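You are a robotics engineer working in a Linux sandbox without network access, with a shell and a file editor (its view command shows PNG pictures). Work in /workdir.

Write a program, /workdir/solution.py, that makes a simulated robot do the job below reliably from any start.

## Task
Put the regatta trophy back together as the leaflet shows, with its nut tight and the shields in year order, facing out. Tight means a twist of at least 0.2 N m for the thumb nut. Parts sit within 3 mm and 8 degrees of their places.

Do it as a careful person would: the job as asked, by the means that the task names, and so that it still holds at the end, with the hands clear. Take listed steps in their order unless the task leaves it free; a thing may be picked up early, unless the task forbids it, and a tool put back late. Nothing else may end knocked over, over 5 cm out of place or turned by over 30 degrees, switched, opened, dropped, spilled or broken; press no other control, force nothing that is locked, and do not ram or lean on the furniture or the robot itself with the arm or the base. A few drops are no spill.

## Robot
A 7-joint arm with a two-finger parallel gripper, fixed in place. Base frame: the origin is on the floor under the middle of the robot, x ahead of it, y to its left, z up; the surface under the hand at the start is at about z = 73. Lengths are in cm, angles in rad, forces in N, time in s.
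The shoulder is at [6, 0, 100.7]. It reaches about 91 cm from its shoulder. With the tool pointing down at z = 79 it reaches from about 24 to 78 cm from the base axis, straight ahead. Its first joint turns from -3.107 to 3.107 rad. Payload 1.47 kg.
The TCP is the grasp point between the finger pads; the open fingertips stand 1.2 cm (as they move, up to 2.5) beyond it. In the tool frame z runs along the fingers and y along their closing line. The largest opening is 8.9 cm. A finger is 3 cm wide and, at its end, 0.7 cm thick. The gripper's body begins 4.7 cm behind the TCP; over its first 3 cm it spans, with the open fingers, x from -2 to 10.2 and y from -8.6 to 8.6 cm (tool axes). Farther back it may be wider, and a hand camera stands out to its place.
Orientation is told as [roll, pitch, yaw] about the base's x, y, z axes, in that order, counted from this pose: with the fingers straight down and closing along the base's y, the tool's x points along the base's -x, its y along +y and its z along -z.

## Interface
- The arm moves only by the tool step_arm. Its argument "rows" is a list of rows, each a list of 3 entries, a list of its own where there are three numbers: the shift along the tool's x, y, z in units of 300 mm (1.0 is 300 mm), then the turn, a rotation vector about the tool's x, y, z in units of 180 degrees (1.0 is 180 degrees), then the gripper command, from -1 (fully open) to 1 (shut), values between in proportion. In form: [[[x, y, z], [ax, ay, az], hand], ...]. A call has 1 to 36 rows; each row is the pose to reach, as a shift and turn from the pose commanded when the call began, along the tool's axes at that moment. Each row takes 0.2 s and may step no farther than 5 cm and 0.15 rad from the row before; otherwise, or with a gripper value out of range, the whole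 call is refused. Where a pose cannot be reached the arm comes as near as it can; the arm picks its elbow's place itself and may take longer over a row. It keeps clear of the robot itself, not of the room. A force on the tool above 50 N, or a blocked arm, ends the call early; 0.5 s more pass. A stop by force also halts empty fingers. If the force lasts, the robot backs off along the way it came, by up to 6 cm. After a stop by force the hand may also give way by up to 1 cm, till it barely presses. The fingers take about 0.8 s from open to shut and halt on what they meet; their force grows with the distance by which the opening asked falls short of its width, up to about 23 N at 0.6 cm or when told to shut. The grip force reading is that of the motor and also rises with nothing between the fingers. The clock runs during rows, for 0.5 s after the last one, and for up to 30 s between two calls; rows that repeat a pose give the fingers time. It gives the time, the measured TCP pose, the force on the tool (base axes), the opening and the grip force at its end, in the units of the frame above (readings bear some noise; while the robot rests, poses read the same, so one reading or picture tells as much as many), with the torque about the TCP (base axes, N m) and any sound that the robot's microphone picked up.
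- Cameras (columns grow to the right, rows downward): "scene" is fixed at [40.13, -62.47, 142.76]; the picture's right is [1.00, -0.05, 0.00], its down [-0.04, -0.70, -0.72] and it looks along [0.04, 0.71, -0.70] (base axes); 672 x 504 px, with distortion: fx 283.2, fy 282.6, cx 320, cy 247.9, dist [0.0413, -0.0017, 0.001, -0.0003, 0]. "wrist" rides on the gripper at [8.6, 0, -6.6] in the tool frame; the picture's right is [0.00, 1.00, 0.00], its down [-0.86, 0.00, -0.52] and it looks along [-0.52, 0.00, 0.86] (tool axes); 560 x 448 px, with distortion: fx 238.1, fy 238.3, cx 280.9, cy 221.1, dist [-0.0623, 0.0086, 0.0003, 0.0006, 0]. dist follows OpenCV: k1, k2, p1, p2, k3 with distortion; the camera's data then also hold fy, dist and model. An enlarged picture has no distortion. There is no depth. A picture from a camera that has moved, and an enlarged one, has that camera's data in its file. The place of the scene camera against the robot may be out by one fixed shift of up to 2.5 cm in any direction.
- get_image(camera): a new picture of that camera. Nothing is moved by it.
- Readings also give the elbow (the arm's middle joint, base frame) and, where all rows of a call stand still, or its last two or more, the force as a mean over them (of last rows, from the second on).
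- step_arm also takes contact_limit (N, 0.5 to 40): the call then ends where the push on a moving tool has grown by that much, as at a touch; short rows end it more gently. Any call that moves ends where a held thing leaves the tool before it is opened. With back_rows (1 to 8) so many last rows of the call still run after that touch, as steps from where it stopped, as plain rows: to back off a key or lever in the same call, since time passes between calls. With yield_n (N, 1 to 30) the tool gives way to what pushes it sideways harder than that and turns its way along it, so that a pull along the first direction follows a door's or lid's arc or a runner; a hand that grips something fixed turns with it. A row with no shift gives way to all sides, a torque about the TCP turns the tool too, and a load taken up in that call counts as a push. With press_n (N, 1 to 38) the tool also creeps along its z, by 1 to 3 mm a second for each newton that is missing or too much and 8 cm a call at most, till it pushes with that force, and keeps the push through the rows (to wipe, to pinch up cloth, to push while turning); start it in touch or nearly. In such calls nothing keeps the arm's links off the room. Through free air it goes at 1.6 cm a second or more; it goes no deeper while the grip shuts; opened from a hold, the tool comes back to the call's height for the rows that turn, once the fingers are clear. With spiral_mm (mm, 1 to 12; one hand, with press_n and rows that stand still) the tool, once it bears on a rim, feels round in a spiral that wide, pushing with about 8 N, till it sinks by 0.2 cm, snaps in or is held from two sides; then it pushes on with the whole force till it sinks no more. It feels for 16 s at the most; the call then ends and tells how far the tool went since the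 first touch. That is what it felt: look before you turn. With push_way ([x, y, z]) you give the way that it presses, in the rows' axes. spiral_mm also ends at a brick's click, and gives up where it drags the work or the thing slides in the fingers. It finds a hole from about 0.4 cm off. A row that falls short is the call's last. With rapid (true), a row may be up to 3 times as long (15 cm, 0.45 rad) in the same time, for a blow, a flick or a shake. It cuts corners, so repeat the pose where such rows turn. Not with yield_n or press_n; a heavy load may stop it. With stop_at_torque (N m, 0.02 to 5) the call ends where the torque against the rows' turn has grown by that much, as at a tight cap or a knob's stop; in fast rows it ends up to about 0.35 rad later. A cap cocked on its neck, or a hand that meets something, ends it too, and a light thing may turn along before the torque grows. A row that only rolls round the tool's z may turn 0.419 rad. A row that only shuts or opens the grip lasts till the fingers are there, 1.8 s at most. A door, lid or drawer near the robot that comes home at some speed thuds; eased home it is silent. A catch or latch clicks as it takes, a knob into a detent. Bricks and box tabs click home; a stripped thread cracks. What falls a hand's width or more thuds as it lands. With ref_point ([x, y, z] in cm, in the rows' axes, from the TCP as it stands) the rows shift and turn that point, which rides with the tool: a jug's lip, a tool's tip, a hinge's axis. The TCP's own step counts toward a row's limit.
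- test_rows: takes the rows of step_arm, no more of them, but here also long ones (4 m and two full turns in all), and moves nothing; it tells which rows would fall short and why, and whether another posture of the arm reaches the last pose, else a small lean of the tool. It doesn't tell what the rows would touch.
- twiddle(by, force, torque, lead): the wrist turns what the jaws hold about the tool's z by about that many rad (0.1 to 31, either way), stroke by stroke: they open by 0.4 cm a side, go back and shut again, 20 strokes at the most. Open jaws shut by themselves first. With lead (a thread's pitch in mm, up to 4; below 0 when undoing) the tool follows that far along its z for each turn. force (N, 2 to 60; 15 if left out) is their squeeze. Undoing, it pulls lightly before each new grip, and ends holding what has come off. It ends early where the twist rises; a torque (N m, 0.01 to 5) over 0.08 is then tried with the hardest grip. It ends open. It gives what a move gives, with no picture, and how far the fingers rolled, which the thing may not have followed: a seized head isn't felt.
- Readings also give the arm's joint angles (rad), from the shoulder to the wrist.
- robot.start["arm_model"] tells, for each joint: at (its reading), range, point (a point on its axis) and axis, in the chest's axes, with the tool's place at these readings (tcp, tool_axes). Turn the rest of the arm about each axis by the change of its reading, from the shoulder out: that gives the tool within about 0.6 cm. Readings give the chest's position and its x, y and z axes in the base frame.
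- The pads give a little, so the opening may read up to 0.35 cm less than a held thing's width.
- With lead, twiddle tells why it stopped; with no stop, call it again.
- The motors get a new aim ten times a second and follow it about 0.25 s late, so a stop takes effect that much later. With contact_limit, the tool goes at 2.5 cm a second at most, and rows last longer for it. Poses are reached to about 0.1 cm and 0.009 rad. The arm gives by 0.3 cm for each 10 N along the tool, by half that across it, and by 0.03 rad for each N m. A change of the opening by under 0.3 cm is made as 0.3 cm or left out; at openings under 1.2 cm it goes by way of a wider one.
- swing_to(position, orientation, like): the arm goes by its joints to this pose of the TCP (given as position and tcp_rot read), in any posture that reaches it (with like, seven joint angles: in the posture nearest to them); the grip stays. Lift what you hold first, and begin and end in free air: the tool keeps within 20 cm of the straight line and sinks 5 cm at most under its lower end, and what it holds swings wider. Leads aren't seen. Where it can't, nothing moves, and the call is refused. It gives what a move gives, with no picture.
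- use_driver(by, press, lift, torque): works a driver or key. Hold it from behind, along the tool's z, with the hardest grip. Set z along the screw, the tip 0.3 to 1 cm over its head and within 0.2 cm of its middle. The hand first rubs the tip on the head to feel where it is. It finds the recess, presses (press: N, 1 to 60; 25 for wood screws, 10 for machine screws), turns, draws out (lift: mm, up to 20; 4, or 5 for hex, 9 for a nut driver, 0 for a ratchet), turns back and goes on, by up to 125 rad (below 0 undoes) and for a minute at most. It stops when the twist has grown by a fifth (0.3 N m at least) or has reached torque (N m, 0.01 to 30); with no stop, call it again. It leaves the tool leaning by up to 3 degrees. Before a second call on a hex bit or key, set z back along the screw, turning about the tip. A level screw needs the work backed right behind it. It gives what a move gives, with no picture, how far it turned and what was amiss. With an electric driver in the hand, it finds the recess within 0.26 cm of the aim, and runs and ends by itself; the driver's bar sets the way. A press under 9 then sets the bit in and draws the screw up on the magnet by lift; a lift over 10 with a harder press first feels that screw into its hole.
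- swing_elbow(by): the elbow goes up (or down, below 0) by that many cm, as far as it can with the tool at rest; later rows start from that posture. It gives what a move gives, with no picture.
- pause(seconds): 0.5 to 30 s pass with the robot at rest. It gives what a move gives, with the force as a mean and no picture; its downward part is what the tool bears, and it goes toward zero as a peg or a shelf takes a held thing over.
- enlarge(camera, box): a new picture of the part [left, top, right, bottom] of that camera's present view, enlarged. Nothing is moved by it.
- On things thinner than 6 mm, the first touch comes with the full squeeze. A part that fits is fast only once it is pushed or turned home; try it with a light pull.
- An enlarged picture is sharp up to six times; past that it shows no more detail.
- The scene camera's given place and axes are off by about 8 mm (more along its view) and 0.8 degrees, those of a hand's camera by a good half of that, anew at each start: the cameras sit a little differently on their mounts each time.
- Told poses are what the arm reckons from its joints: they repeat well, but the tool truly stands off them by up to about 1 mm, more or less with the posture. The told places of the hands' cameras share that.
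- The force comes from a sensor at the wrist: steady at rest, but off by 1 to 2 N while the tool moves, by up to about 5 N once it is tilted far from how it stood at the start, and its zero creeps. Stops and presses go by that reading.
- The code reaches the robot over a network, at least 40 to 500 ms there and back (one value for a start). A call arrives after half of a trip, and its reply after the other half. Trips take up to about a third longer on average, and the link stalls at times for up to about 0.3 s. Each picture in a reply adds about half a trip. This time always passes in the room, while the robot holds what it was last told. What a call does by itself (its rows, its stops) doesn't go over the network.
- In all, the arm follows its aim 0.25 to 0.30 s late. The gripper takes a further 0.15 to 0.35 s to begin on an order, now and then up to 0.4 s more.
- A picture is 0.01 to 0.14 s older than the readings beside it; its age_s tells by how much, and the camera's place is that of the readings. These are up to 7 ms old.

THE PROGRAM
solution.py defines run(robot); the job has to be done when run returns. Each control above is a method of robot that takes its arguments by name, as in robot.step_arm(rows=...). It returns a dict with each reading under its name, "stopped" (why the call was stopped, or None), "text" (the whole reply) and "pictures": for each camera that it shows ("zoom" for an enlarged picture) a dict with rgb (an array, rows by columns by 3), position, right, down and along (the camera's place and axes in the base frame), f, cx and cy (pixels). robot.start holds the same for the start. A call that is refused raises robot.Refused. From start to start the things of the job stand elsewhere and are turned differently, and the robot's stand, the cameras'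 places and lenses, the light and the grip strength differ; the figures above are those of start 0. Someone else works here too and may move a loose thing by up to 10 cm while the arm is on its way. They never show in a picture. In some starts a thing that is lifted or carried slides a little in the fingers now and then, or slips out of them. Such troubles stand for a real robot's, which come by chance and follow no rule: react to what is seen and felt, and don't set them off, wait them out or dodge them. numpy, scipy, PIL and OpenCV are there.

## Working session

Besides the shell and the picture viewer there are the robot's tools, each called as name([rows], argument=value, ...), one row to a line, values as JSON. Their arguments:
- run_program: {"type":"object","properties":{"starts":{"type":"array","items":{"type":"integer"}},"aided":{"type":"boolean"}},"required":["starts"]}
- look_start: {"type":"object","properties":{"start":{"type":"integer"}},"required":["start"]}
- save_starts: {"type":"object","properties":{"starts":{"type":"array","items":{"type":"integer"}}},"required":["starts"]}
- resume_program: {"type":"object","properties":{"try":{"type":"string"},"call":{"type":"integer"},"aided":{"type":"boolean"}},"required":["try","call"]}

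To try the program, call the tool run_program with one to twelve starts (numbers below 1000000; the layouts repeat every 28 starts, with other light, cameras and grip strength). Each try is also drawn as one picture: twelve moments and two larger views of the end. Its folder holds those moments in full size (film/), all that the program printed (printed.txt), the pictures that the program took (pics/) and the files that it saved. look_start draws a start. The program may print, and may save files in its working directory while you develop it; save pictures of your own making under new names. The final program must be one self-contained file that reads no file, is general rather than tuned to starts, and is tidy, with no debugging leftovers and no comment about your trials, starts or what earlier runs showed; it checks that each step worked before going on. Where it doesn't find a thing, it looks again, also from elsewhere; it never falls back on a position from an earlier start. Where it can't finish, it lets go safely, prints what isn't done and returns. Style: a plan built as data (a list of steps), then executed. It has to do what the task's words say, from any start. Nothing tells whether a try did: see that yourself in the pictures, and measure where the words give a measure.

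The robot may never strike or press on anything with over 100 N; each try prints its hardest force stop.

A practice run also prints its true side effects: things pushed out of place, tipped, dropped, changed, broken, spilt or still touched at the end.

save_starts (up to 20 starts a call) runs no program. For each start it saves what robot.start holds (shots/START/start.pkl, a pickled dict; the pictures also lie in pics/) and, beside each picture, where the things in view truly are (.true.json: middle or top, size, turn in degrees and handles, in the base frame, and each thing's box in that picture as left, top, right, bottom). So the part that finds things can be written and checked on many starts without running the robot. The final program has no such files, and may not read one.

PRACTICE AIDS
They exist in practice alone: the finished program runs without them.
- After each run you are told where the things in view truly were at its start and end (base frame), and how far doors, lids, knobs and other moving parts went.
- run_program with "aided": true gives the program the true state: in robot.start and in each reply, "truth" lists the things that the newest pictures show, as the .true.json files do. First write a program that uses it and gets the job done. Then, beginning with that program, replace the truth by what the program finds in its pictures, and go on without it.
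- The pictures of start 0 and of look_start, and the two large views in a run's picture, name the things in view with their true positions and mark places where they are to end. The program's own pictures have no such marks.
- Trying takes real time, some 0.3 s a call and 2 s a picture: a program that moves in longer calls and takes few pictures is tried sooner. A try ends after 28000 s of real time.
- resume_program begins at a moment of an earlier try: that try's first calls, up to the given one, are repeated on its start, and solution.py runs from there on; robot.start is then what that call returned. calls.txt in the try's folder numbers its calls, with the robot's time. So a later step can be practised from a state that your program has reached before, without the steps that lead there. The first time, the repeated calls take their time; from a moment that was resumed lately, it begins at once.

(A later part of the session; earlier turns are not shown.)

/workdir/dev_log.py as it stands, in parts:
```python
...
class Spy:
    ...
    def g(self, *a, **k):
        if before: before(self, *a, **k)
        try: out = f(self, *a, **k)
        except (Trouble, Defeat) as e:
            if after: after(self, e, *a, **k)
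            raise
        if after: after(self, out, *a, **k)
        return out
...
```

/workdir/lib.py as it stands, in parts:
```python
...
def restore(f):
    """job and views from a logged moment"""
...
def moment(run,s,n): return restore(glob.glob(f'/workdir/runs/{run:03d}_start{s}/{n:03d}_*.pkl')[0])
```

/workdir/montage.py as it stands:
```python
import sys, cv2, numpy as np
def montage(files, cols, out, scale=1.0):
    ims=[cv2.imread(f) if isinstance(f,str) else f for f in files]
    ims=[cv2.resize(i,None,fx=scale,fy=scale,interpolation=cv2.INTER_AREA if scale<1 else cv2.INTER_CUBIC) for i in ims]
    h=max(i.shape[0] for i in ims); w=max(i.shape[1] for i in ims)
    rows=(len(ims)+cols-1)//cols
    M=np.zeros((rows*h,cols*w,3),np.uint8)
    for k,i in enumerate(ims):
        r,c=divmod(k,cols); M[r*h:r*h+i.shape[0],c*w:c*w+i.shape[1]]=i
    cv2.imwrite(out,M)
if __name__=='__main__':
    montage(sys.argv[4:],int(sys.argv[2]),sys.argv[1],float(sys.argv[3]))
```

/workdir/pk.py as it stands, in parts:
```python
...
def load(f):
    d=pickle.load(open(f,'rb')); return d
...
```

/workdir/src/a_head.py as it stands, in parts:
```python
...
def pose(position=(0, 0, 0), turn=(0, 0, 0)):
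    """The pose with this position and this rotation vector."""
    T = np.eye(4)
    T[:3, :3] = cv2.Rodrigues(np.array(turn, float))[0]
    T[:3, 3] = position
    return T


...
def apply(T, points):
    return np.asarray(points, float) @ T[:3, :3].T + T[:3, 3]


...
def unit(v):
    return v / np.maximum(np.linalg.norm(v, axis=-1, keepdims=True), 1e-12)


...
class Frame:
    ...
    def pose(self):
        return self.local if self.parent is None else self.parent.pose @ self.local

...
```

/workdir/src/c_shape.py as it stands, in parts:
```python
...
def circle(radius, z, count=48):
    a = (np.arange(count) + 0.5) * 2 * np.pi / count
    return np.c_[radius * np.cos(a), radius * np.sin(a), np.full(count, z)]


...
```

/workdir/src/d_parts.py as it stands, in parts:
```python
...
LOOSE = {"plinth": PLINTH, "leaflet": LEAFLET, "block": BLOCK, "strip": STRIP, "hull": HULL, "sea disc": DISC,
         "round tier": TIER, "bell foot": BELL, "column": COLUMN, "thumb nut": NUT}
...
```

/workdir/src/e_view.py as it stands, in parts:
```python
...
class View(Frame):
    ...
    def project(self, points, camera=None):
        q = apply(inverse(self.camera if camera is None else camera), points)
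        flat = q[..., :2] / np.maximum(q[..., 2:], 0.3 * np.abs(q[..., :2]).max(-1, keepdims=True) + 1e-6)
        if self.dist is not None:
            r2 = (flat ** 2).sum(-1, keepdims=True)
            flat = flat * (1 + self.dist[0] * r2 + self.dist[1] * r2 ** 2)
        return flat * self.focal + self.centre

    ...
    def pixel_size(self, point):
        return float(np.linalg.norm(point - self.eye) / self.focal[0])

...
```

```bash
cd /workdir && grep -n "dropped thumb" -A32 runs/036_start18/printed.txt | cut -c1-250; cat tiles.py sheet.py | head -40
```

```text
146:  ## dropped thumb nut [42.3 38.6 82. ]
147-the thumb nut has slipped out of the fingers; trying again
148-  078_rank_thumb c 452 [0.59] [((0.59), 49.0, 40.6, 73.0, (1.0), None), ((0.43), 62.8, 39.7, 77.7, (0.0), None), ((0.41), 62.7, 40.5, 77.7, (0.0), None)] true-off [-0.2 -0.5  0.5] [(74.2, 90)]
149-  079_rank_thumb c 460 [0.4] [((0.33), 49.1, 40.6, 73.0, (1.0), None)] true-off [-0.3 -0.5  0.5] [(74.2, 90)]
150-  080_rank_thumb c 480 [0.19] [((-0.04), 62.8, 39.7, 77.7, (0.0), None)] true-off [-13.3   0.3  -3.5] [(74.2, 90)]
151-  single_out thumb nut False [62.1 39.8 77.7] [-1.  0.  0.] merit -0.03 cpu 136
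152-  081_rank_thumb c 491 [0.38] [((0.41), 62.7, 40.5, 77.7, (0.0), None), ((0.39), 61.0, 40.0, 77.7, (-0.0), None), ((0.38), 62.3, 41.1, 77.7, (0.0), None)] true-off [-13.2  -0.2  -3.5] [(74.2, 90)]
153-  082_rank_thumb c 512 [0.18] [((0.01), 62.8, 40.4, 77.7, (0.0), None)] true-off [-13.3  -0.2  -3.5] [(74.2, 90)]
154-  single_out thumb nut False [62.1 40.3 77.8] [-1. -0.  0.] merit 0.0 cpu 143
155-  083_rank_thumb c 512 [0.53] [((0.53), 59.4, 31.4, 77.9, (0.5), None), ((0.49), 60.3, 30.4, 79.2, (-0.4), None), ((0.48), 46.2, 21.4, 76.1, (0.4), None)] true-off [-11.    9.2  -4. ] [(74.2, 90)]
156-  084_rank_thumb c 534 [0.17] [((0.06), 59.9, 31.2, 77.3, (0.7), None), ((0.03), 60.5, 30.4, 78.8, (-0.3), None)] true-off [-11.5   9.3  -3.5] [(74.2, 90)]
157-  085_rank_thumb c 552 [0.24] [((0.16), 46.4, 21.4, 76.2, (0.3), None)] true-off [ 2.1 18.  -2.2] [(74.2, 90)]
158-  086_rank_thumb c 574 [0.2] [((0.2), 61.3, 40.2, 77.9, (-0.8), None), ((0.07), 60.7, 40.8, 78.4, (0.2), None), ((0.02), 62.6, 40.9, 78.4, (-0.4), None)] true-off [-13.   -0.   -3.2] [(74.2, 90)]
159-  single_out thumb nut False [61.8 40.1 77.3] [ 0.62 -0.08 -0.78] merit 0.2 cpu 159
160-  087_rank_thumb c 597 [0.58] [((0.58), 20.6, 91.8, 74.5, (-1.0), None), ((0.55), 52.6, 55.9, 77.8, (-1.0), None), ((0.55), 17.5, 92.3, 74.5, (-1.0), None)] true-off [ 28.2 -51.7   0.4] [(74.2, 90)]
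161-  088_rank_thumb c 597 [0.0] [((-0.1), 20.6, 91.8, 74.5, (-1.0), None), ((-0.1), 17.5, 92.3, 74.5, (-1.0), None), ((-0.1), 19.9, 90.6, 74.5, (-0.0), None)]
162-  089_rank_thumb c 625 [0.22] [((0.22), 52.6, 55.9, 77.8, (-1.0), None), ((0.09), 52.8, 56.2, 77.8, (0.0), None)] true-off [ -3.8 -15.8  -2.9] [(74.2, 90)]
163-  090_rank_thumb c 644 [0.33] [((0.34), 48.8, 40.7, 74.4, (-1.0), None)] true-off [ 0.  -0.6  0.5] [(74.2, 90)]
164-  single_out thumb nut False [48.8 40.7 73.7] [-0. -0. -1.] merit 0.34 cpu 173
165-  091_rank_thumb c 669 [0.6] [((0.6), 48.9, 40.5, 73.0, (1.0), None), ((0.58), 48.9, 40.6, 74.4, (-1.0), None), ((0.54), 21.1, 92.2, 74.5, (-1.0), None)] true-off [-0.1 -0.4  0.5] [(74.2, 90)]
166-  092_rank_thumb c 678 [0.41] [((0.41), 49.0, 40.6, 74.4, (-1.0), None), ((0.38), 49.0, 40.6, 73.0, (1.0), None)] true-off [-0.2 -0.5  0.5] [(74.2, 90)]
167-  093_rank_thumb c 678 [0.0] [((-0.1), 21.1, 92.2, 74.5, (-1.0), None)]
168-  094_rank_thumb c 698 [0.21] [((0.12), 73.6, 15.8, 78.7, (-0.0), None)] true-off [-25.4  24.7  -4.5] [(74.2, 90)]
169-  single_out thumb nut False [74.2 15.4 78.8] [-1.  0. -0.] merit 0.12 cpu 186
170-  095_rank_thumb c 721 [0.59] [((0.59), 48.9, 40.5, 73.0, (1.0), None), ((0.54), 19.1, 91.9, 74.5, (-1.0), None), ((0.49), 28.7, 116.3, 74.5, (-1.0), None)] true-off [-0.1 -0.4  0.5] [(74.2, 90)]
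171-  096_rank_thumb c 729 [0.41] [((0.36), 49.0, 40.6, 73.0, (1.0), None), ((0.3), 48.1, 40.8, 74.4, (-1.0), None)] true-off [-0.2 -0.5  0.5] [(74.2, 90)]
172-  097_rank_thumb c 729 [0.0] [((-0.1), 19.1, 91.9, 74.5, (-1.0), None), ((-0.1), 16.8, 93.9, 74.5, (-1.0), None)]
173-  098_rank_thumb c 729 [0.0] [((-0.1), 28.7, 116.3, 74.5, (-1.0), None)]
174-  single_out thumb nut False [ 28.7 116.3  73.8] [-0. -0. -1.] merit 0.0 cpu 198
175-  ## GAVE UP the thumb nut is nowhere to be seen
176-Not done: blue shield, white shield, red shield, yellow shield, green shield, thumb nut, rudder, mainsail, jib.
177-END c 732 t 1240.6 cpu 198
178-                                                                                                                                                                                                                                                      
"""tiles.py RUN start:n[:k] ... -> tmp/m.png from dev_log jpgs (k-th view)"""
import sys, cv2, glob, numpy as np
ims = []
for a in sys.argv[2:]:
    s, n, *k = a.split(':'); k = int(k[0]) if k else 0
    im = cv2.imread(glob.glob(f'runs/{sys.argv[1]}_start{s}/{int(n):03d}_*.jpg')[0]); k = min(k, im.shape[1] // 560 - 1)
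    ims.append(cv2.resize(im[:, 560 * k:560 * k + 560], (400, 320), interpolation=cv2.INTER_AREA))
ims += [0 * ims[0]] * (-len(ims) % 3)
cv2.imwrite('tmp/m.png', np.vstack([np.hstack(ims[i:i + 3]) for i in range(0, len(ims), 3)]))
"""sheet.py RUN START FROM TO [STEP] [COLS] -> tmp/m.png: contact sheet of a try's own pictures"""
import sys, cv2, glob, numpy as np
run, start, a, b = sys.argv[1], sys.argv[2], int(sys.argv[3]), int(sys.argv[4])
step = int(sys.argv[5]) if len(sys.argv) > 5 else 1; cols = int(sys.argv[6]) if len(sys.argv) > 6 else 6
fs = [f for f in sorted(glob.glob(f'runs/{run}_start{start}/pics/*.png')) if a <= int(f.split('/')[-1][:3]) <= b][::step]
w = 1500 // cols; ims = []
for f in fs:
    im = cv2.resize(cv2.imread(f), (w, w * 4 // 5), interpolation=cv2.INTER_AREA); im = ((im / 255.) ** 0.75 * 255).astype(np.uint8)
    cv2.putText(im, f.split('/')[-1][:3], (2, 12), 0, 0.45, (0, 255, 255), 1); ims.append(im)
ims += [0 * ims[0]] * (-len(ims) % cols)
cv2.imwrite('tmp/m.png', np.vstack([np.hstack(ims[i:i + cols]) for i in range(0, len(ims), cols)])); print(len(fs))
```

```bash
cd /workdir && for s in 23 2 14; do echo == $s; grep -B3 -A2 "twiddle" runs/036_start$s/printed.txt | cut -c1-200 | tail -9; done; python - <<'E'
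import pickle,glob
for n in (99,101,102,104,106,109,112,115):
    d=pickle.load(open(glob.glob(f'/workdir/runs/036_start9/{n:03d}_*.pkl')[0],'rb'))
    print(n,[(t['name'],t['centre'],t.get('yaw'),t.get('tilt')) for t in d['views'][-1][3] if 'nut' in t['name'] or 'hull' in t['name']], d['hand'][:3,3].round(2))
E
python tiles.py 036 9:99 9:101 9:102 9:104 9:105 9:106 9:108 9:112 23:$(ls runs/036_start23/*_conf_thumb.jpg | tail -1 | xargs basename | cut -c1-3) && echo ok
```

```text
== 23
  094_held_thumb c 530 [0.89] [ 0.06  0.09 -0.07] [ 0.1 -0.1  0.2] w2.52 true-off [ 0.  -0.1 -0.2]
  095_conf_plinth c 531 [0.86]  true-off [ 0.1  0.  -0.1]
    step_arm c 533 [52.53, 13.06, 89.72] [-0.2, 0.0, 0.1] w 2.52  stopped in row 19: the force on the tool changed by as much as was ask 
    twiddle c 534 [52.57, 13.05, 89.35] [-0.2, -0.9, -0.2] w 3.84   
    twiddle c 535 [52.54, 13.1, 89.15] [0.1, -0.9, -0.1] w 3.84   
    twiddle c 536 [52.55, 13.08, 89.1] [0.2, -0.9, 0.1] w 3.84  the twist at the wrist rose to the torque asked for 
  096_conf_thumb c 539 [0.92, 0.59] [0.03 0.11 0.15] [0.  0.1 0. ] true-off [ 0.1 -0.  -0.2]
Not done: blue shield, white shield, red shield, yellow shield, green shield, rudder, mainsail, jib.
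== 2
  077_held_thumb c 438 [0.9] [-0.04 -0.02  0.04] [ 0.4 -0.4 -0.1] w2.48 true-off [ 0.1  0.1 -0.2]
  078_conf_plinth c 439 [0.78]  true-off [ 0.1  0.1 -0.1]
    step_arm c 441 [31.18, 50.28, 89.8] [-0.1, -1.6, -0.2] w 2.48  stopped in row 19: the force on the tool changed by as much as was ask 
    twiddle c 442 [31.16, 50.21, 89.54] [-0.3, -2.2, -0.9] w 3.84   
    twiddle c 443 [31.13, 50.16, 89.3] [0.5, -2.0, -0.7] w 3.84   
    twiddle c 444 [31.15, 50.2, 89.22] [0.9, -1.6, -0.7] w 3.84  the twist at the wrist rose to the torque asked for 
  079_conf_thumb c 447 [0.94, 0.0] [-0.1  -0.01  0.22] [-0.1  0.1  0.1] true-off [ 0.1  0.  -0.2]
Not done: blue shield, white shield, red shield, yellow shield, green shield, rudder, mainsail, jib.
== 14
  121_held_thumb c 979 [0.95] [-0.03 -0.08  0.  ] [-0.4 -0.1  0.1] w2.67 true-off [ 0.1  0.1 -0.1]
  122_conf_plinth c 980 [0.82]  true-off [ 0.1  0.  -0.1]
    step_arm c 982 [34.36, 34.39, 89.71] [0.7, 0.9, -0.8] w 2.67  stopped in row 20: the force on the tool changed by as much as was ask 
    twiddle c 983 [34.36, 34.45, 89.61] [-0.2, 0.0, -0.6] w 4.09   
    twiddle c 984 [34.33, 34.36, 89.29] [-0.8, 0.3, -0.8] w 4.09   
    twiddle c 985 [34.41, 34.41, 89.24] [-0.6, 0.1, -0.9] w 4.03  the twist at the wrist rose to the torque asked for 
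  123_conf_thumb c 988 [0.94, 0.91] [-0.04  0.08  0.17] [ 0.3  0.1 -0.3] true-off [ 0.1  0.  -0.2]
Not done: blue shield, white shield, red shield, yellow shield, green shield, rudder, mainsail, jib.
99 [('boat hull', [30.0, 46.7, 84.9], -48.0, 0), ('thumb nut', [0.4, 49.4, 73.7], -135.0, 180)] [-1.3  48.74 80.16]
101 [('boat hull', [30.0, 46.7, 84.9], -48.0, 0), ('thumb nut', [0.4, 49.4, 73.7], -135.0, 180)] [ 0.23 49.47 75.76]
102 [('boat hull', [30.0, 46.7, 84.9], -48.0, 0), ('thumb nut', [0.4, 49.4, 78.2], -135.0, 179)] [ 0.24 49.45 80.25]
104 [('boat hull', [30.0, 46.7, 84.9], -48.0, 0), ('thumb nut', [30.6, 46.1, 89.9], 154.0, 179)] [30.54 46.16 91.96]
106 [('boat hull', [30.3, 46.6, 84.9], -48.0, 0), ('thumb nut', [30.8, 46.1, 86.9], -166.0, 180)] [30.55 46.11 93.86]
109 [('boat hull', [30.2, 46.8, 84.9], -45.0, 0), ('thumb nut', [30.8, 46.2, 86.9], -158.0, 180)] [30.63 46.12 93.71]
112 [('boat hull', [30.3, 46.8, 84.9], -48.0, 0), ('thumb nut', [30.9, 46.2, 86.9], 62.0, 180)] [30.87 46.31 93.64]
115 [('boat hull', [30.3, 46.8, 84.9], -47.0, 0), ('thumb nut', [30.9, 46.2, 86.9], 64.0, 180)] [30.72 46.11 94.25]
ok
```

```bash
cd /workdir && cat > tilts.py <<'E'
"""tilts.py RUN: the last true tilt of each ring in an aided dev run"""
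import pickle, glob, sys
for d in sorted(glob.glob(f'/workdir/runs/{sys.argv[1]}_start*')):
    last = {}
    for f in sorted(glob.glob(d + '/[0-9]*.pkl')):
        for v in pickle.load(open(f, 'rb'))['views']:
            for t in v[3] or []:
                if t['name'] in ('round tier', 'bell foot', 'sea disc', 'thumb nut'): last[t['name']] = (t['centre'][2], t.get('tilt'))
    print(d.split('/')[-1], last)
E
python tilts.py 036; cat src/c_shape.py src/e_view.py
```

```text
036_start14 {'round tier': (77.3, 0), 'bell foot': (79.0, 0), 'sea disc': (83.0, 0), 'thumb nut': (86.9, 0)}
036_start18 {'round tier': (77.3, 0), 'bell foot': (79.0, 0), 'sea disc': (83.0, 0), 'thumb nut': (74.2, 90)}
036_start2 {'round tier': (77.3, 0), 'bell foot': (79.0, 0), 'sea disc': (83.0, 0), 'thumb nut': (86.9, 0)}
036_start23 {'round tier': (77.3, 0), 'bell foot': (79.0, 0), 'sea disc': (83.0, 0), 'thumb nut': (86.9, 0)}
036_start9 {'round tier': (77.3, 0), 'bell foot': (79.0, 0), 'sea disc': (83.0, 180), 'thumb nut': (86.9, 180)}

# ---------------------------------------------------------------- shapes

def box(x, y, z):
    """Corners of a box; each argument is a range, or half of a width about zero."""
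    x, y, z = [r if np.ndim(r) else (-r, r) for r in (x, y, z)]
    return np.array([(a, b, c) for a in x for b in y for c in z], float)


def circle(radius, z, count=48):
    a = (np.arange(count) + 0.5) * 2 * np.pi / count
    return np.c_[radius * np.cos(a), radius * np.sin(a), np.full(count, z)]


def turned(*profile, count=48):
    """A solid of revolution about z through these (radius, height) pairs."""
    return np.vstack([circle(radius, z, count) for radius, z in profile])


def plate(outline, half_thickness):
    """A plate in the x-z plane."""
    return np.array([(x, y, z) for x, z in outline for y in (-half_thickness, half_thickness)], float)


def oblong(x, y, half_x, half_y, z):
    return np.array([(x + a * half_x, y + b * half_y, z) for a, b in ((-1, -1), (1, -1), (1, 1), (-1, 1))])


class Shape:
    """Convex solids and closed lines drawn on them, with points along all their edges."""

    def __init__(self, solids, marks=(), spacing=0.25):
        self.corners = [np.array(points, float) for points in solids]
        self.planes, edges = [], []
        for points in self.corners:
            hull = ConvexHull(points)
            self.planes.append(np.unique(hull.equations.round(5), axis=0))
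            normals = hull.equations[:, :3]
            for i, (face, beside) in enumerate(zip(hull.simplices, hull.neighbors)):
                for k, j in enumerate(beside):
                    bend = normals[i] @ normals[j]
                    if j > i and bend < 0.9998:
                        a, b = points[np.delete(face, k)]
                        edges.append((a, b, normals[i], normals[j], bend < 0.93))
        for loop, normal in marks:
            edges += [(a, b, normal, normal, True) for a, b in zip(loop, np.roll(loop, -1, axis=0))]
        rows = []
        for a, b, first, second, sharp in edges:
            length = np.linalg.norm(b - a)
            count = max(1, round(length / spacing))
            rows += [np.r_[a + (b - a) * (k + 0.5) / count, (b - a) / length, first, second, sharp,
                           length / count] for k in range(count)]
        rows = np.array(rows)
        self.points, self.along, self.first, self.second = np.split(rows[:, :12], 4, axis=1)
        self.sharp, self.lengths = rows[:, 12] > 0, rows[:, 13]
        self.vertices = np.vstack(self.corners)
        self.middle = (self.vertices.min(0) + self.vertices.max(0)) / 2
        self.radius = np.linalg.norm(self.vertices - self.middle, axis=1).max()

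    def hides(self, points, eye, margin=-0.02):
        """Which of these points lie behind the shape as seen from the eye (shape's frame)."""
        hidden = np.zeros(len(points), bool)
        aside = np.linalg.norm(np.cross(unit(points - eye), self.middle - eye), axis=1)
        near = np.flatnonzero(aside < self.radius + margin)
        for planes in self.planes if len(near) else ():
            start = points[near] @ planes[:, :3].T + planes[:, 3] - margin
            rate = (eye - points[near]) @ planes[:, :3].T
            rate[np.abs(rate) < 1e-9] = 1e-9
            enter = np.where(rate < 0, -start / rate, 0.0).max(axis=1)
            leave = np.where(rate > 0, -start / rate, 1.0).min(axis=1)
            hidden[near] |= np.maximum(enter, 0.0) < np.minimum(leave, 1.0)
        return hidden

    def seen_from(self, eye):
        """Indices of the edge points that show from the eye (shape's frame)."""
        sight = unit(eye - self.points)
        a, b = (sight * self.first).sum(1), (sight * self.second).sum(1)
        index = np.flatnonzero(np.where(self.sharp, np.maximum(a, b) > 0.02, a * b < 0))
        return index[~self.hides(self.points[index], eye)]

    def distance(self, points, most):
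        """About how near these points (shape's frame) come to the shape, if nearer than `most`."""
        for corners, planes in zip(self.corners, self.planes):
            near = points[((points > corners.min(0) - most) & (points < corners.max(0) + most)).all(1)]
            if len(near):
                most = min(most, (near @ planes[:, :3].T + planes[:, 3]).max(axis=1).min())
        return float(most)


def underside(shape, T):
    """The height of the lowest point of a shape at this pose."""
    return float(apply(T, shape.vertices)[:, 2].min())


def resting(shape, up):
    """The pose of a shape on level ground with this direction of its own up, and its middle over the origin."""
    T = pose()
    T[:3, :3] = Rotation.align_vectors([UP], [up])[0].as_matrix()
    return pose((*-apply(T, shape.middle)[:2], -underside(shape, T))) @ T


def distance_between(first, A, second, B, most):
    """About how near two shapes at these poses come to each other, if nearer than `most`."""
    D = inverse(A) @ B
    if np.linalg.norm(apply(D, second.middle) - first.middle) > first.radius + second.radius + most:
        return most
    most = first.distance(apply(D, second.points), most)
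    return second.distance(apply(inverse(D), first.points), most)


# ---------------------------------------------------------------- pictures

EDGE = 0.03  # the slope of log brightness, per pixel, that half counts as an edge


class View(Frame):
    """A picture and its camera.  `mount` is how the camera truly sits against its told pose."""

    def __init__(self, picture, mount, hand=(), things=()):
        told = np.eye(4)
        axes = np.array([picture["right"], picture["down"], picture["along"]]).T
        told[:3, :3], told[:3, 3] = Rotation.from_matrix(axes).as_matrix(), picture["position"]
        super().__init__(told)
        self.mount, self.hand, self.things = mount, hand, things
        self.rgb = np.ascontiguousarray(picture["rgb"])
        self.tone = cv2.GaussianBlur(np.log(self.rgb.astype(np.float32) + 25), (0, 0), 0.8)
        self.size = np.array(self.rgb.shape[1::-1])
        self.focal = np.array([picture["f"], picture.get("fy", picture["f"])])
        self.centre = np.array([picture["cx"], picture["cy"]])
        self.dist = picture.get("dist")

    @property
    def camera(self):
        return self.local @ self.mount.local

    @property
    def eye(self):
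        return self.camera[:3, 3]

    def project(self, points, camera=None):
        q = apply(inverse(self.camera if camera is None else camera), points)
        flat = q[..., :2] / np.maximum(q[..., 2:], 0.3 * np.abs(q[..., :2]).max(-1, keepdims=True) + 1e-6)
        if self.dist is not None:
            r2 = (flat ** 2).sum(-1, keepdims=True)
            flat = flat * (1 + self.dist[0] * r2 + self.dist[1] * r2 ** 2)
        return flat * self.focal + self.centre

    def shows(self, points, own=None):
        """Which of these points are in the picture with nothing known before them."""
        pixels = self.project(points)
        free = ((pixels >= 3) & (pixels <= self.size - 4)).all(1)
        screens = [(shape, T, -0.05 if own and own.held else 0.12) for shape, T in self.hand]
        screens += [(thing.shape, thing.pose, -0.02) for thing in self.things if thing is not own]
        for shape, T, margin in screens:
            back = inverse(T)
            free[free] = ~shape.hides(apply(back, points[free]), apply(back, self.eye), margin)
        return free

    def glimpses(self, points, own=None):
        """Whether enough of these points show to be of use."""
        return bool(self.shows(points, own).sum() > min(len(points) / 10, 12))

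    def open_part(self, skipped):
        """A mask of the picture without the hand and the known things, but for those skipped."""
        mask = np.ones(self.rgb.shape[:2], np.float32)
        screens = list(self.hand) + [(thing.shape, thing.pose) for thing in self.things if thing not in skipped]
        for shape, T in screens:
            for corners in shape.corners:
                rim = cv2.convexHull(self.project(apply(T, corners)).round().astype(np.int32))
                cv2.fillConvexPoly(mask, rim, 0.0)
        return cv2.erode(mask, np.ones((5, 5)), borderValue=0)

    def pixel_size(self, point):
        return float(np.linalg.norm(point - self.eye) / self.focal[0])

    @staticmethod
    def read(image, pixels):
        pixels = pixels.astype(np.float32)
        return cv2.remap(image, pixels[..., 0], pixels[..., 1], cv2.INTER_LINEAR,
                         borderMode=cv2.BORDER_REPLICATE)

    def tones(self, thing, points):
        """The log colours at those of a thing's points that show."""
        points = apply(thing.pose, points)
        points = points[self.shows(points)]
        if not len(points):
            return np.zeros((0, 3))
        return np.log(self.read(self.rgb, self.project(points)[None])[0] + 5.0)

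    def hue(self, thing, points):
        """The hue at a thing's points; None if too few show."""
        tones = self.tones(thing, points)
        return np.median(tones[:, ::2] - tones[:, 1:2], axis=0) if len(tones) > len(points) / 3 else None

    def face(self, shield):
        """Of the shield's side that shows: how strongly it is lettered, its sign along y, and its hue; or None."""
        sight = unit(apply(inverse(shield.pose), self.eye) - shield.shape.middle)
        side = np.sign(sight[1])
        rows = np.array([[(x, 0.2 * side, z) for x in np.linspace(-1.1, 1.1, 31)] for z in np.arange(1.1, 3, 0.15)])
        hue, lines = self.hue(shield, np.vstack(rows[:3])), [self.tones(shield, row) for row in rows[2:]]
        ripples = sorted(detrend(line[:, :2].mean(1)).std() for line in lines if len(line) > 24)
        return (ripples[-3], side, hue) if abs(sight[1]) > 0.2 and len(ripples) > 7 and hue is not None else None

    def outline(self, thing):
        """The thing's edge points that show, their weights, pixels and normals in the picture."""
        shape, T = thing.shape, thing.pose
        index = shape.seen_from(apply(inverse(T), self.eye))
        index = index[self.shows(apply(T, shape.points[index]), thing)]
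        points = apply(T, shape.points[index])
        pixels = self.project(points)
        along = self.project(points + 0.01 * shape.along[index] @ T[:3, :3].T) - pixels
        length = np.minimum(np.linalg.norm(along, axis=1) * shape.lengths[index] / 0.01, 8.0)
        return points, length / 4, pixels, unit(along)[:, ::-1] * (1, -1)

    def edges_near(self, pixels, normals, reach):
        """For each pixel, how far along its normal the likeliest edge lies, and how clear it is."""
        offsets = np.arange(-int(2 * reach) - 2, int(2 * reach) + 2.1, 0.5)
        sideways = normals[:, ::-1] * (1, -1)
        line = pixels[:, None] + offsets[None, :, None] * normals[:, None]
        profile = sum(self.read(self.tone, line + s * sideways[:, None]) for s in (-2, 0, 2)) / 3
        slope = np.linalg.norm(profile[:, 4:] - profile[:, :-4], axis=2) / 2
        offsets = offsets[3:-3]
        before, here, after = slope[:, :-2], slope[:, 1:-1], slope[:, 2:]
        strength = here ** 2 / (here ** 2 + EDGE ** 2)
        merit = ((here >= before) & (here > after)) * strength * here ** 0.25 \
            * np.exp(-0.5 * (offsets / reach) ** 2)
        rows, best = np.arange(len(pixels)), merit.argmax(1)
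        a, b, c = before[rows, best], here[rows, best], after[rows, best]
        fine = 0.25 * (a - c) / np.minimum(a - 2 * b + c, -1e-9)
        return offsets[best] + np.clip(fine, -0.25, 0.25), strength[rows, best] * (merit[rows, best] > 0)

    def support(self, thing, across=False):
        """The share of the thing's visible edges that the picture bears out; or of those that run across it."""
        points, weight, pixels, normals = self.outline(thing)
        if len(points) < 6:
            return 0.0
        if across:
            weight = weight * normals[:, 1] ** 4
        reach = max(1.2, 0.05 / self.pixel_size(points.mean(0)))
        offset, clear = self.edges_near(pixels, normals, reach)
        return float((weight * clear * np.exp(-0.5 * (offset / reach) ** 2)).sum() / (weight.sum() + 0.1 + 2 * across))


def support(views, things):
    """The mean support for these things, by how much of them each view shows."""
    pairs = [(view.support(thing), view.outline(thing)[1].sum() ** 0.5) for view in views for thing in things]
    shares, weights = np.array(pairs).reshape(-1, 2).T
    return float(shares @ weights / (weights.sum() + 0.3))


def fit(sights, slack, reaches=(0.4, 0.25, 0.15, 0.08, 0.05, 0.05)):
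    """Moves frames so that the things' edges fall on the edges in the pictures.

    sights lists (view, thing) pairs.  slack gives, for each frame that may move, how far it is
    likely to be from its home along and about its three axes.
    """
    frames = list(slack)
    stiffness = np.concatenate([1 / np.square(slack[frame]) for frame in frames])
    for distance in reaches:
        strays = [inverse(frame.home) @ frame.local for frame in frames]
        normal = np.diag(stiffness)
        pull = -stiffness * np.concatenate([np.r_[D[:3, 3], turn_of(D)] for D in strays])
        for view, thing in sights:
            points, weight, pixels, normals = view.outline(thing)
            if len(points) < 4:
                continue
            reach = max(1.5, distance / view.pixel_size(points.mean(0)))
            offset, clear = view.edges_near(pixels, normals, reach)
            weight = weight * clear / (1 + (offset / reach) ** 2) ** 2 / (4 + reach ** 2 / 4)
            slope = np.stack([((view.project(points + nudge) - pixels) * normals).sum(1)
                              for nudge in 1e-3 * np.eye(3)], axis=1) / 1e-3
            movers = [(frame, frame.pose, 1) for frame in thing.chain]
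            movers += [(view, view.local, -1), (view.mount, view.camera, -1)]
            J = np.zeros((len(points), len(stiffness)))
            for frame, T, sign in movers:
                if frame in slack:
                    axes, k = T[:3, :3] @ strays[frames.index(frame)][:3, :3].T, 6 * frames.index(frame)
                    J[:, k:k + 6] = sign * np.c_[slope @ axes, np.cross(points - T[:3, 3], slope) @ axes]
            normal += J.T @ (J * weight[:, None])
            pull += J.T @ (weight * offset)
        for frame, D, step in zip(frames, strays, np.linalg.solve(normal, pull).reshape(-1, 6)):
            frame.local = frame.home @ pose(D[:3, 3] + step[:3], step[3:]) @ pose(turn=turn_of(D))


def scan(views, group, ground, span, spins, count, floor=None):
    """The likeliest places on level ground for a group of things, by their edges as seen from above.

    The things have to be put as if they stood on the origin.  `ground` is the pose of the middle
    of the area to search, `span` its half length and half width, and `floor` the thing whose top it
    is, if any.  Gives ground poses.
    """
    above, rows = 1000.0 * UP, []
    for thing in group:
        shape, T = thing.shape, thing.pose
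        index = shape.seen_from(apply(inverse(T), above))
        rows.append(np.c_[apply(T, shape.points[index]), shape.along[index] @ T[:2, :3].T, shape.lengths[index]])
    rows = np.vstack(rows)
    rows = rows[rows[:, 2] > -0.1]
    length = np.cumsum(rows[:, 5] * np.hypot(rows[:, 3], rows[:, 4]))
    rows = rows[np.searchsorted(length, (np.arange(100) + 0.5) * length[-1] / 100)]
    spots, ways = rows[:, 0] + 1j * rows[:, 1], np.angle(rows[:, 3] + 1j * rows[:, 4])
    radius = np.abs(spots).max()
    cell = float(np.clip(radius / 30, 0.2, 0.6))
    levels = np.round(rows[:, 2] / cell / 2) * cell * 2
    border = int(radius / cell) + 2
    across, down = (np.array(span) / cell).astype(int)
    x, y = np.meshgrid(np.arange(-across - border, across + border + 1), np.arange(-down - border, down + border + 1))
    plane = apply(ground, cell * np.stack([x, y, 0 * x], axis=-1))

    sums = {level: np.zeros(x.shape, np.complex64) for level in set(levels)}
    counts = {level: np.full(x.shape, 0.3, np.float32) for level in set(levels)}
    for view in views:
        blur = 0.4 * cell / view.pixel_size(np.r_[view.eye[:2], TABLE])
        picture = np.dstack([cv2.GaussianBlur(view.tone, (0, 0), blur), view.open_part(group + [floor])])
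        for level in sums:
            flat_view = view.read(picture, view.project(plane + level * UP))
            slopes = [cv2.Sobel(flat_view[..., :3], -1, i, 1 - i, scale=0.125) for i in (1, 0)]
            doubled = ((slopes[0] + 1j * slopes[1]) ** 2).sum(2)
            sums[level] += flat_view[..., 3] * doubled / (np.abs(doubled) + (2 * EDGE) ** 2)
            counts[level] += flat_view[..., 3]
    fields = {level: sums[level] / counts[level] for level in sums}

    peaks = []
    for yaw in np.linspace(0, 2 * np.pi, int(4 * radius / cell) if spins else 1, endpoint=False):
        score = np.zeros((2 * down + 1, 2 * across + 1), np.float32)
        for spot, way, level in zip(spots * np.exp(1j * yaw) / cell, ways + yaw, levels):
            i, j = border + round(spot.imag), border + round(spot.real)
            score -= (fields[level][i:i + 2 * down + 1, j:j + 2 * across + 1] * complex(np.exp(-2j * way))).real
        i, j = np.nonzero(score == cv2.dilate(score, np.ones((7, 7))))
        peaks += [(score[i[k], j[k]], upright(cell * (j[k] - across), cell * (i[k] - down), 0, yaw))
                  for k in np.argsort(-score[i, j])[:count]]
    places = []
    for _, T in sorted(peaks, key=lambda peak: -peak[0]):
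        if all(shift > 6 * cell or turn > 0.4 for shift, turn in (gap_between(T, other) for other in places)):
            places.append(T)
        if len(places) == count:
            break
    return [ground @ T for T in places]
```

```bash
cd /workdir && python - <<'E'
import json,glob,collections
c=collections.Counter()
for f in glob.glob('shots/*/pics/*.true.json'):
    for t in json.load(open(f))['things']:
        if t['name'] in ('round tier','bell foot','sea disc','thumb nut'): c[t['name'],t.get('tilt')]+=1
print(c)
E
grep -n "dropped sea" -A28 runs/036_start9/printed.txt | cut -c1-230; for d in runs/03[05]_start2[0-9][0-9] runs/02[89]_start2[0-9][0-9] runs/031_start2[0-9][0-9]; do [ -f $d/printed.txt ] && grep -H "tier\|bell\|disc\|nut" $d/printed.txt | grep -v "Not done" | sort | uniq -c | cut -c1-140; done; nproc
```

```text
Counter({('round tier', 0): 64, ('bell foot', 0): 64, ('sea disc', 0): 64, ('thumb nut', 0): 64})
116:  ## dropped sea disc [12.6 60.7 81.8]
117-the sea disc has slipped out of the fingers; trying again
118-  061_rank_sea c 382 [0.74] [((0.75), 10.7, 63.5, 73.0, (1.0), None), ((0.68), 10.7, 63.5, 74.2, (-1.0), None), ((0.39), -6.0, 77.0, 74.2, (-1.0), None)]
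119-  062_rank_sea c 391 [0.77] [((0.8), 10.7, 63.5, 73.0, (1.0), None), ((0.64), 10.7, 63.5, 74.2, (-1.0), None)]
120-  single_out sea disc True [10.7 63.5 73.5] [-0. -0.  1.] merit 0.82 cpu 136
121-sea disc c 391 t 800.8 cpu 136
122-  grip w 5.0 lean 0 cost 0.03 rise 4.5 [ 1.5  0.7  0.   1.5 -0.   0.9  1.5]
123-  063_conf_sea c 399 [0.82] 
124-  064_conf_sea c 402 [0.86] 
125-   MOVED sea disc [12.8, 60.7, 81.6] [10.8, 63.4, 73.6] 94.0 115.0 180 call 403
126-  065_held_sea c 405 [0.87] [-0.04  0.02  0.03] [ 0.2 -0.1  0.1] w4.73 true-off [0.1 0.  0.2]
127-  spot plinth [0.  0.7 9.4] 1.0 short 0.0 lean 0 cost 0.03 rise 7.5 [ 1.1  0.2  0.   1.9 -0.   1.   1.5]
128-  066_conf_plinth c 409 [0.78]  true-off [ 0.1 -0.1 -0.1]
129-  067_held_sea c 412 [0.85] [-0.03  0.02  0.02] [ 0.1 -0.   0.1] w4.73 true-off [0.1 0.  0.3]
130-  068_conf_plinth c 413 [0.81]  true-off [ 0.1 -0.1 -0.1]
131-   inserted [-0.03 -0.02  0.01] [-0.7, 1.0, -0.7]
132-  069_conf_sea c 419 [0.91, 0.88] [-0.04  0.01 -0.29] [-0.1  0.  -0.8] true-off [ 0.  -0.1  0.2]
133-  070_conf_sea c 426 [0.93, 0.86] [-0.06  0.01 -0.29] [-0.1 -0.3 -0.6] true-off [ 0.  -0.1  0.2]
134-sea disc c 426 t 858.8 cpu 141
135-  grip w 5.0 lean 0 cost 0.01 rise 7.5 [ 1.1  0.2  0.   1.9 -0.   1.   0.4]
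136-  071_conf_sea c 431 [0.86, 0.84] [0.01 0.04 0.  ] [ 0.3  0.  -0.6] true-off [ 0.  -0.1  0.2]
137-  072_conf_sea c 434 [0.9, 0.82] [ 0.01  0.04 -0.03] [ 0.1  0.2 -0.4] true-off [ 0.  -0.1  0.2]
138-  073_held_sea c 437 [0.87] [ 0.01  0.01 -0.01] [-0.2 -0.1  0.1] w4.99 true-off [0.  0.  0.3]
139-  spot plinth [0.  0.7 9.4] 1.0 short 0.0 lean 0 cost 0.03 rise 7.5 [1.1 0.2 0.  1.9 0.  1.  1.1]
140-  074_conf_plinth c 440 [0.8]  true-off [ 0.1 -0.1 -0.1]
141-  075_held_sea c 443 [0.86] [ 0.01  0.01 -0.01] [-0.1  0.1  0.1] w4.99 true-off [0.1 0.  0.3]
142-  076_conf_plinth c 444 [0.81]  true-off [ 0.1 -0.1 -0.1]
143-   inserted [-0.09 -0.   -0.02] [-0.3, 1.1, -0.1]
144-  077_conf_sea c 450 [0.88, 0.84] [-0.03  0.06 -0.18] [-0.6 -0.9  0.2] true-off [-0.  -0.   0.1]
      2 runs/030_start213/printed.txt:the thumb nut has slipped out of the fingers; trying again
      1 runs/035_start237/printed.txt:the round tier has slipped out of the fingers; trying again
      1 runs/031_start219/printed.txt:Stopping: too many attempts to thread the bell foot have failed.
      1 runs/031_start219/printed.txt:the bell foot has slipped out of the fingers; trying again
      1 runs/031_start219/printed.txt:the fingers did not get round the bell foot: stopped in row 28: the force on the tool changed by as mu
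      1 runs/031_start221/printed.txt:the bell foot is not where it was; trying again
      1 runs/031_start221/printed.txt:the round tier has slipped out of the fingers; trying again
      1 runs/031_start222/printed.txt:the thumb nut is not where it was; trying again
      1 runs/031_start225/printed.txt:the round tier has slipped out of the fingers; trying again
      1 runs/031_start227/printed.txt:the bell foot had to be drawn into the open; trying again
      1 runs/031_start228/printed.txt:the round tier has slipped out of the fingers; trying again
      1 runs/031_start230/printed.txt:the bell foot is not where it was; trying again
2
```

```bash
cd /workdir && cat > t58.py <<'E'
from lib import *
ims=[]
for s,n,name in ((9,62,'sea disc'),(9,64,'sea disc'),(9,69,'sea disc'),(9,94,'thumb nut'),(9,95,'thumb nut'),(9,99,'thumb nut'),(18,79,'thumb nut')):
    job,views=moment(36,s,n); t=job.things[name]
    for v in views[-4:] if n in (62,94,79) else views[-1:]:
        px=v.project(t.middle); r=1.5*t.shape.radius/v.pixel_size(t.middle)
        M=np.float32([[100/r,0,100-px[0]*100/r],[0,100/r,100-px[1]*100/r]])
        im=cv2.warpAffine(v.rgb[...,::-1],M,(200,200),flags=cv2.INTER_CUBIC); im=((im/255.)**0.7*255).astype(np.uint8)
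        cv2.putText(im,f'{s}:{n}',(2,12),0,0.45,(0,255,255),1); ims.append(im)
ims+=[0*ims[0]]*(-len(ims)%6)
cv2.imwrite('tmp/m.png',np.vstack([np.hstack(ims[i:i+6]) for i in range(0,len(ims),6)]))
E
python t58.py && echo ok
```

```text
ok
```

View /workdir/tmp/m.png

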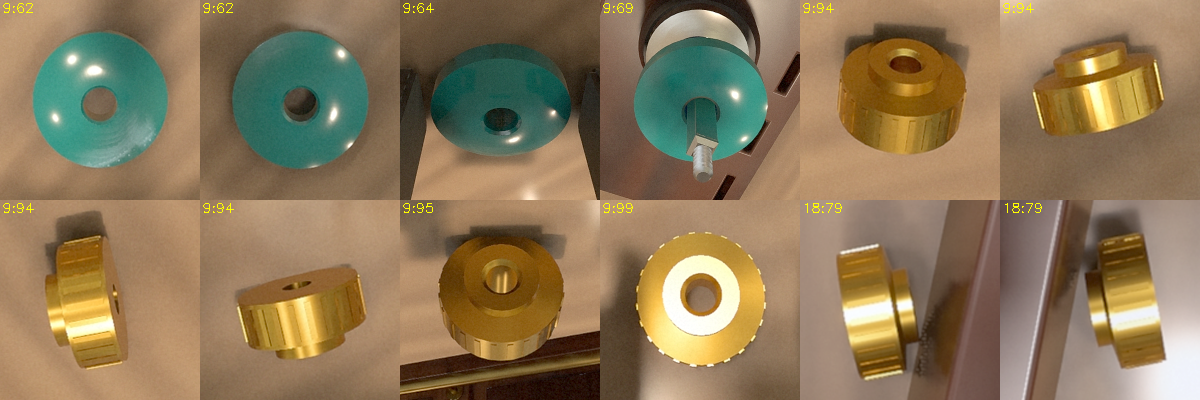

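```bash
cd /workdir && cat > t59.py <<'E'
from lib import *
# for each ring, the logged views that see it most nearly side on
best={}
for f in sorted(glob.glob('runs/03[346]_start*/[0-9]*.pkl')):
    d=load(f)
    for k,(p,h,w,tr) in enumerate(d['views']):
        eye=np.array(p['position'])
        for name in ('round tier','bell foot','sea disc','thumb nut'):
            home,local,par=d['things'][name]
            if par=='hold': continue
            T=local if par is None else d['things'][par][1]@local
            t=[x for x in tr or [] if x['name']==name]
            mid=apply(T,LOOSE[name].shape.middle)
            if not t or np.linalg.norm(mid-t[0]['centre'])>0.5: continue
            side=abs(unit(eye-mid)@T[:3,2]); size=p['f']/np.linalg.norm(eye-mid)
            q=(mid-eye)@np.array([p['right'],p['down'],p['along']]).T; px=q[:2]/q[2]*p['f']+(p['cx'],p['cy'])
            if size>14 and 60<px[0]<500 and 60<px[1]<390: best.setdefault(name,[]).append((side-size/200,side,size,f,k))
ims=[]
for name,L in best.items():
    L.sort(); seen=[]
    for _,side,size,f,k in L:
        if len(seen)==3: break
        if any(f[:-25]==g[:-25] and abs(int(f.split('/')[-1][:3])-int(g.split('/')[-1][:3]))<3 for g in seen): continue
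        seen.append(f); job,views=restore(f); v=views[k]; t=job.things[name]
        a=t.pose[:3,2]; b=unit(np.cross(a,v.eye-t.middle))
        quad=np.array([apply(t.pose,(0,0,0))+x*b+z*a for x,z in ((-3.3,2.6),(3.3,2.6),(3.3,-0.8),(-3.3,-0.8))])
        H=cv2.getPerspectiveTransform(v.project(quad).astype(np.float32),np.float32([(0,0),(462,0),(462,238),(0,238)]))
        im=cv2.warpPerspective(v.rgb[...,::-1],H,(462,238),flags=cv2.INTER_CUBIC); im=((im/255.)**0.7*255).astype(np.uint8)
        for x in np.arange(-3,3.1,0.5):
            for z in np.arange(-0.5,2.6,0.5): cv2.circle(im,(int((x+3.3)*70),int((2.6-z)*70)),1,(0,0,255) if z==0 or x==0 else (255,255,0),-1)
        cv2.putText(im,f'{name} {f[5:-4]} {side:.2f}',(2,12),0,0.4,(0,255,255),1); ims.append(im)
cv2.imwrite('tmp/m.png',np.vstack([np.hstack(ims[i:i+3]) for i in range(0,len(ims),3)]))
E
python t59.py && echo ok
```

```text
ok
```

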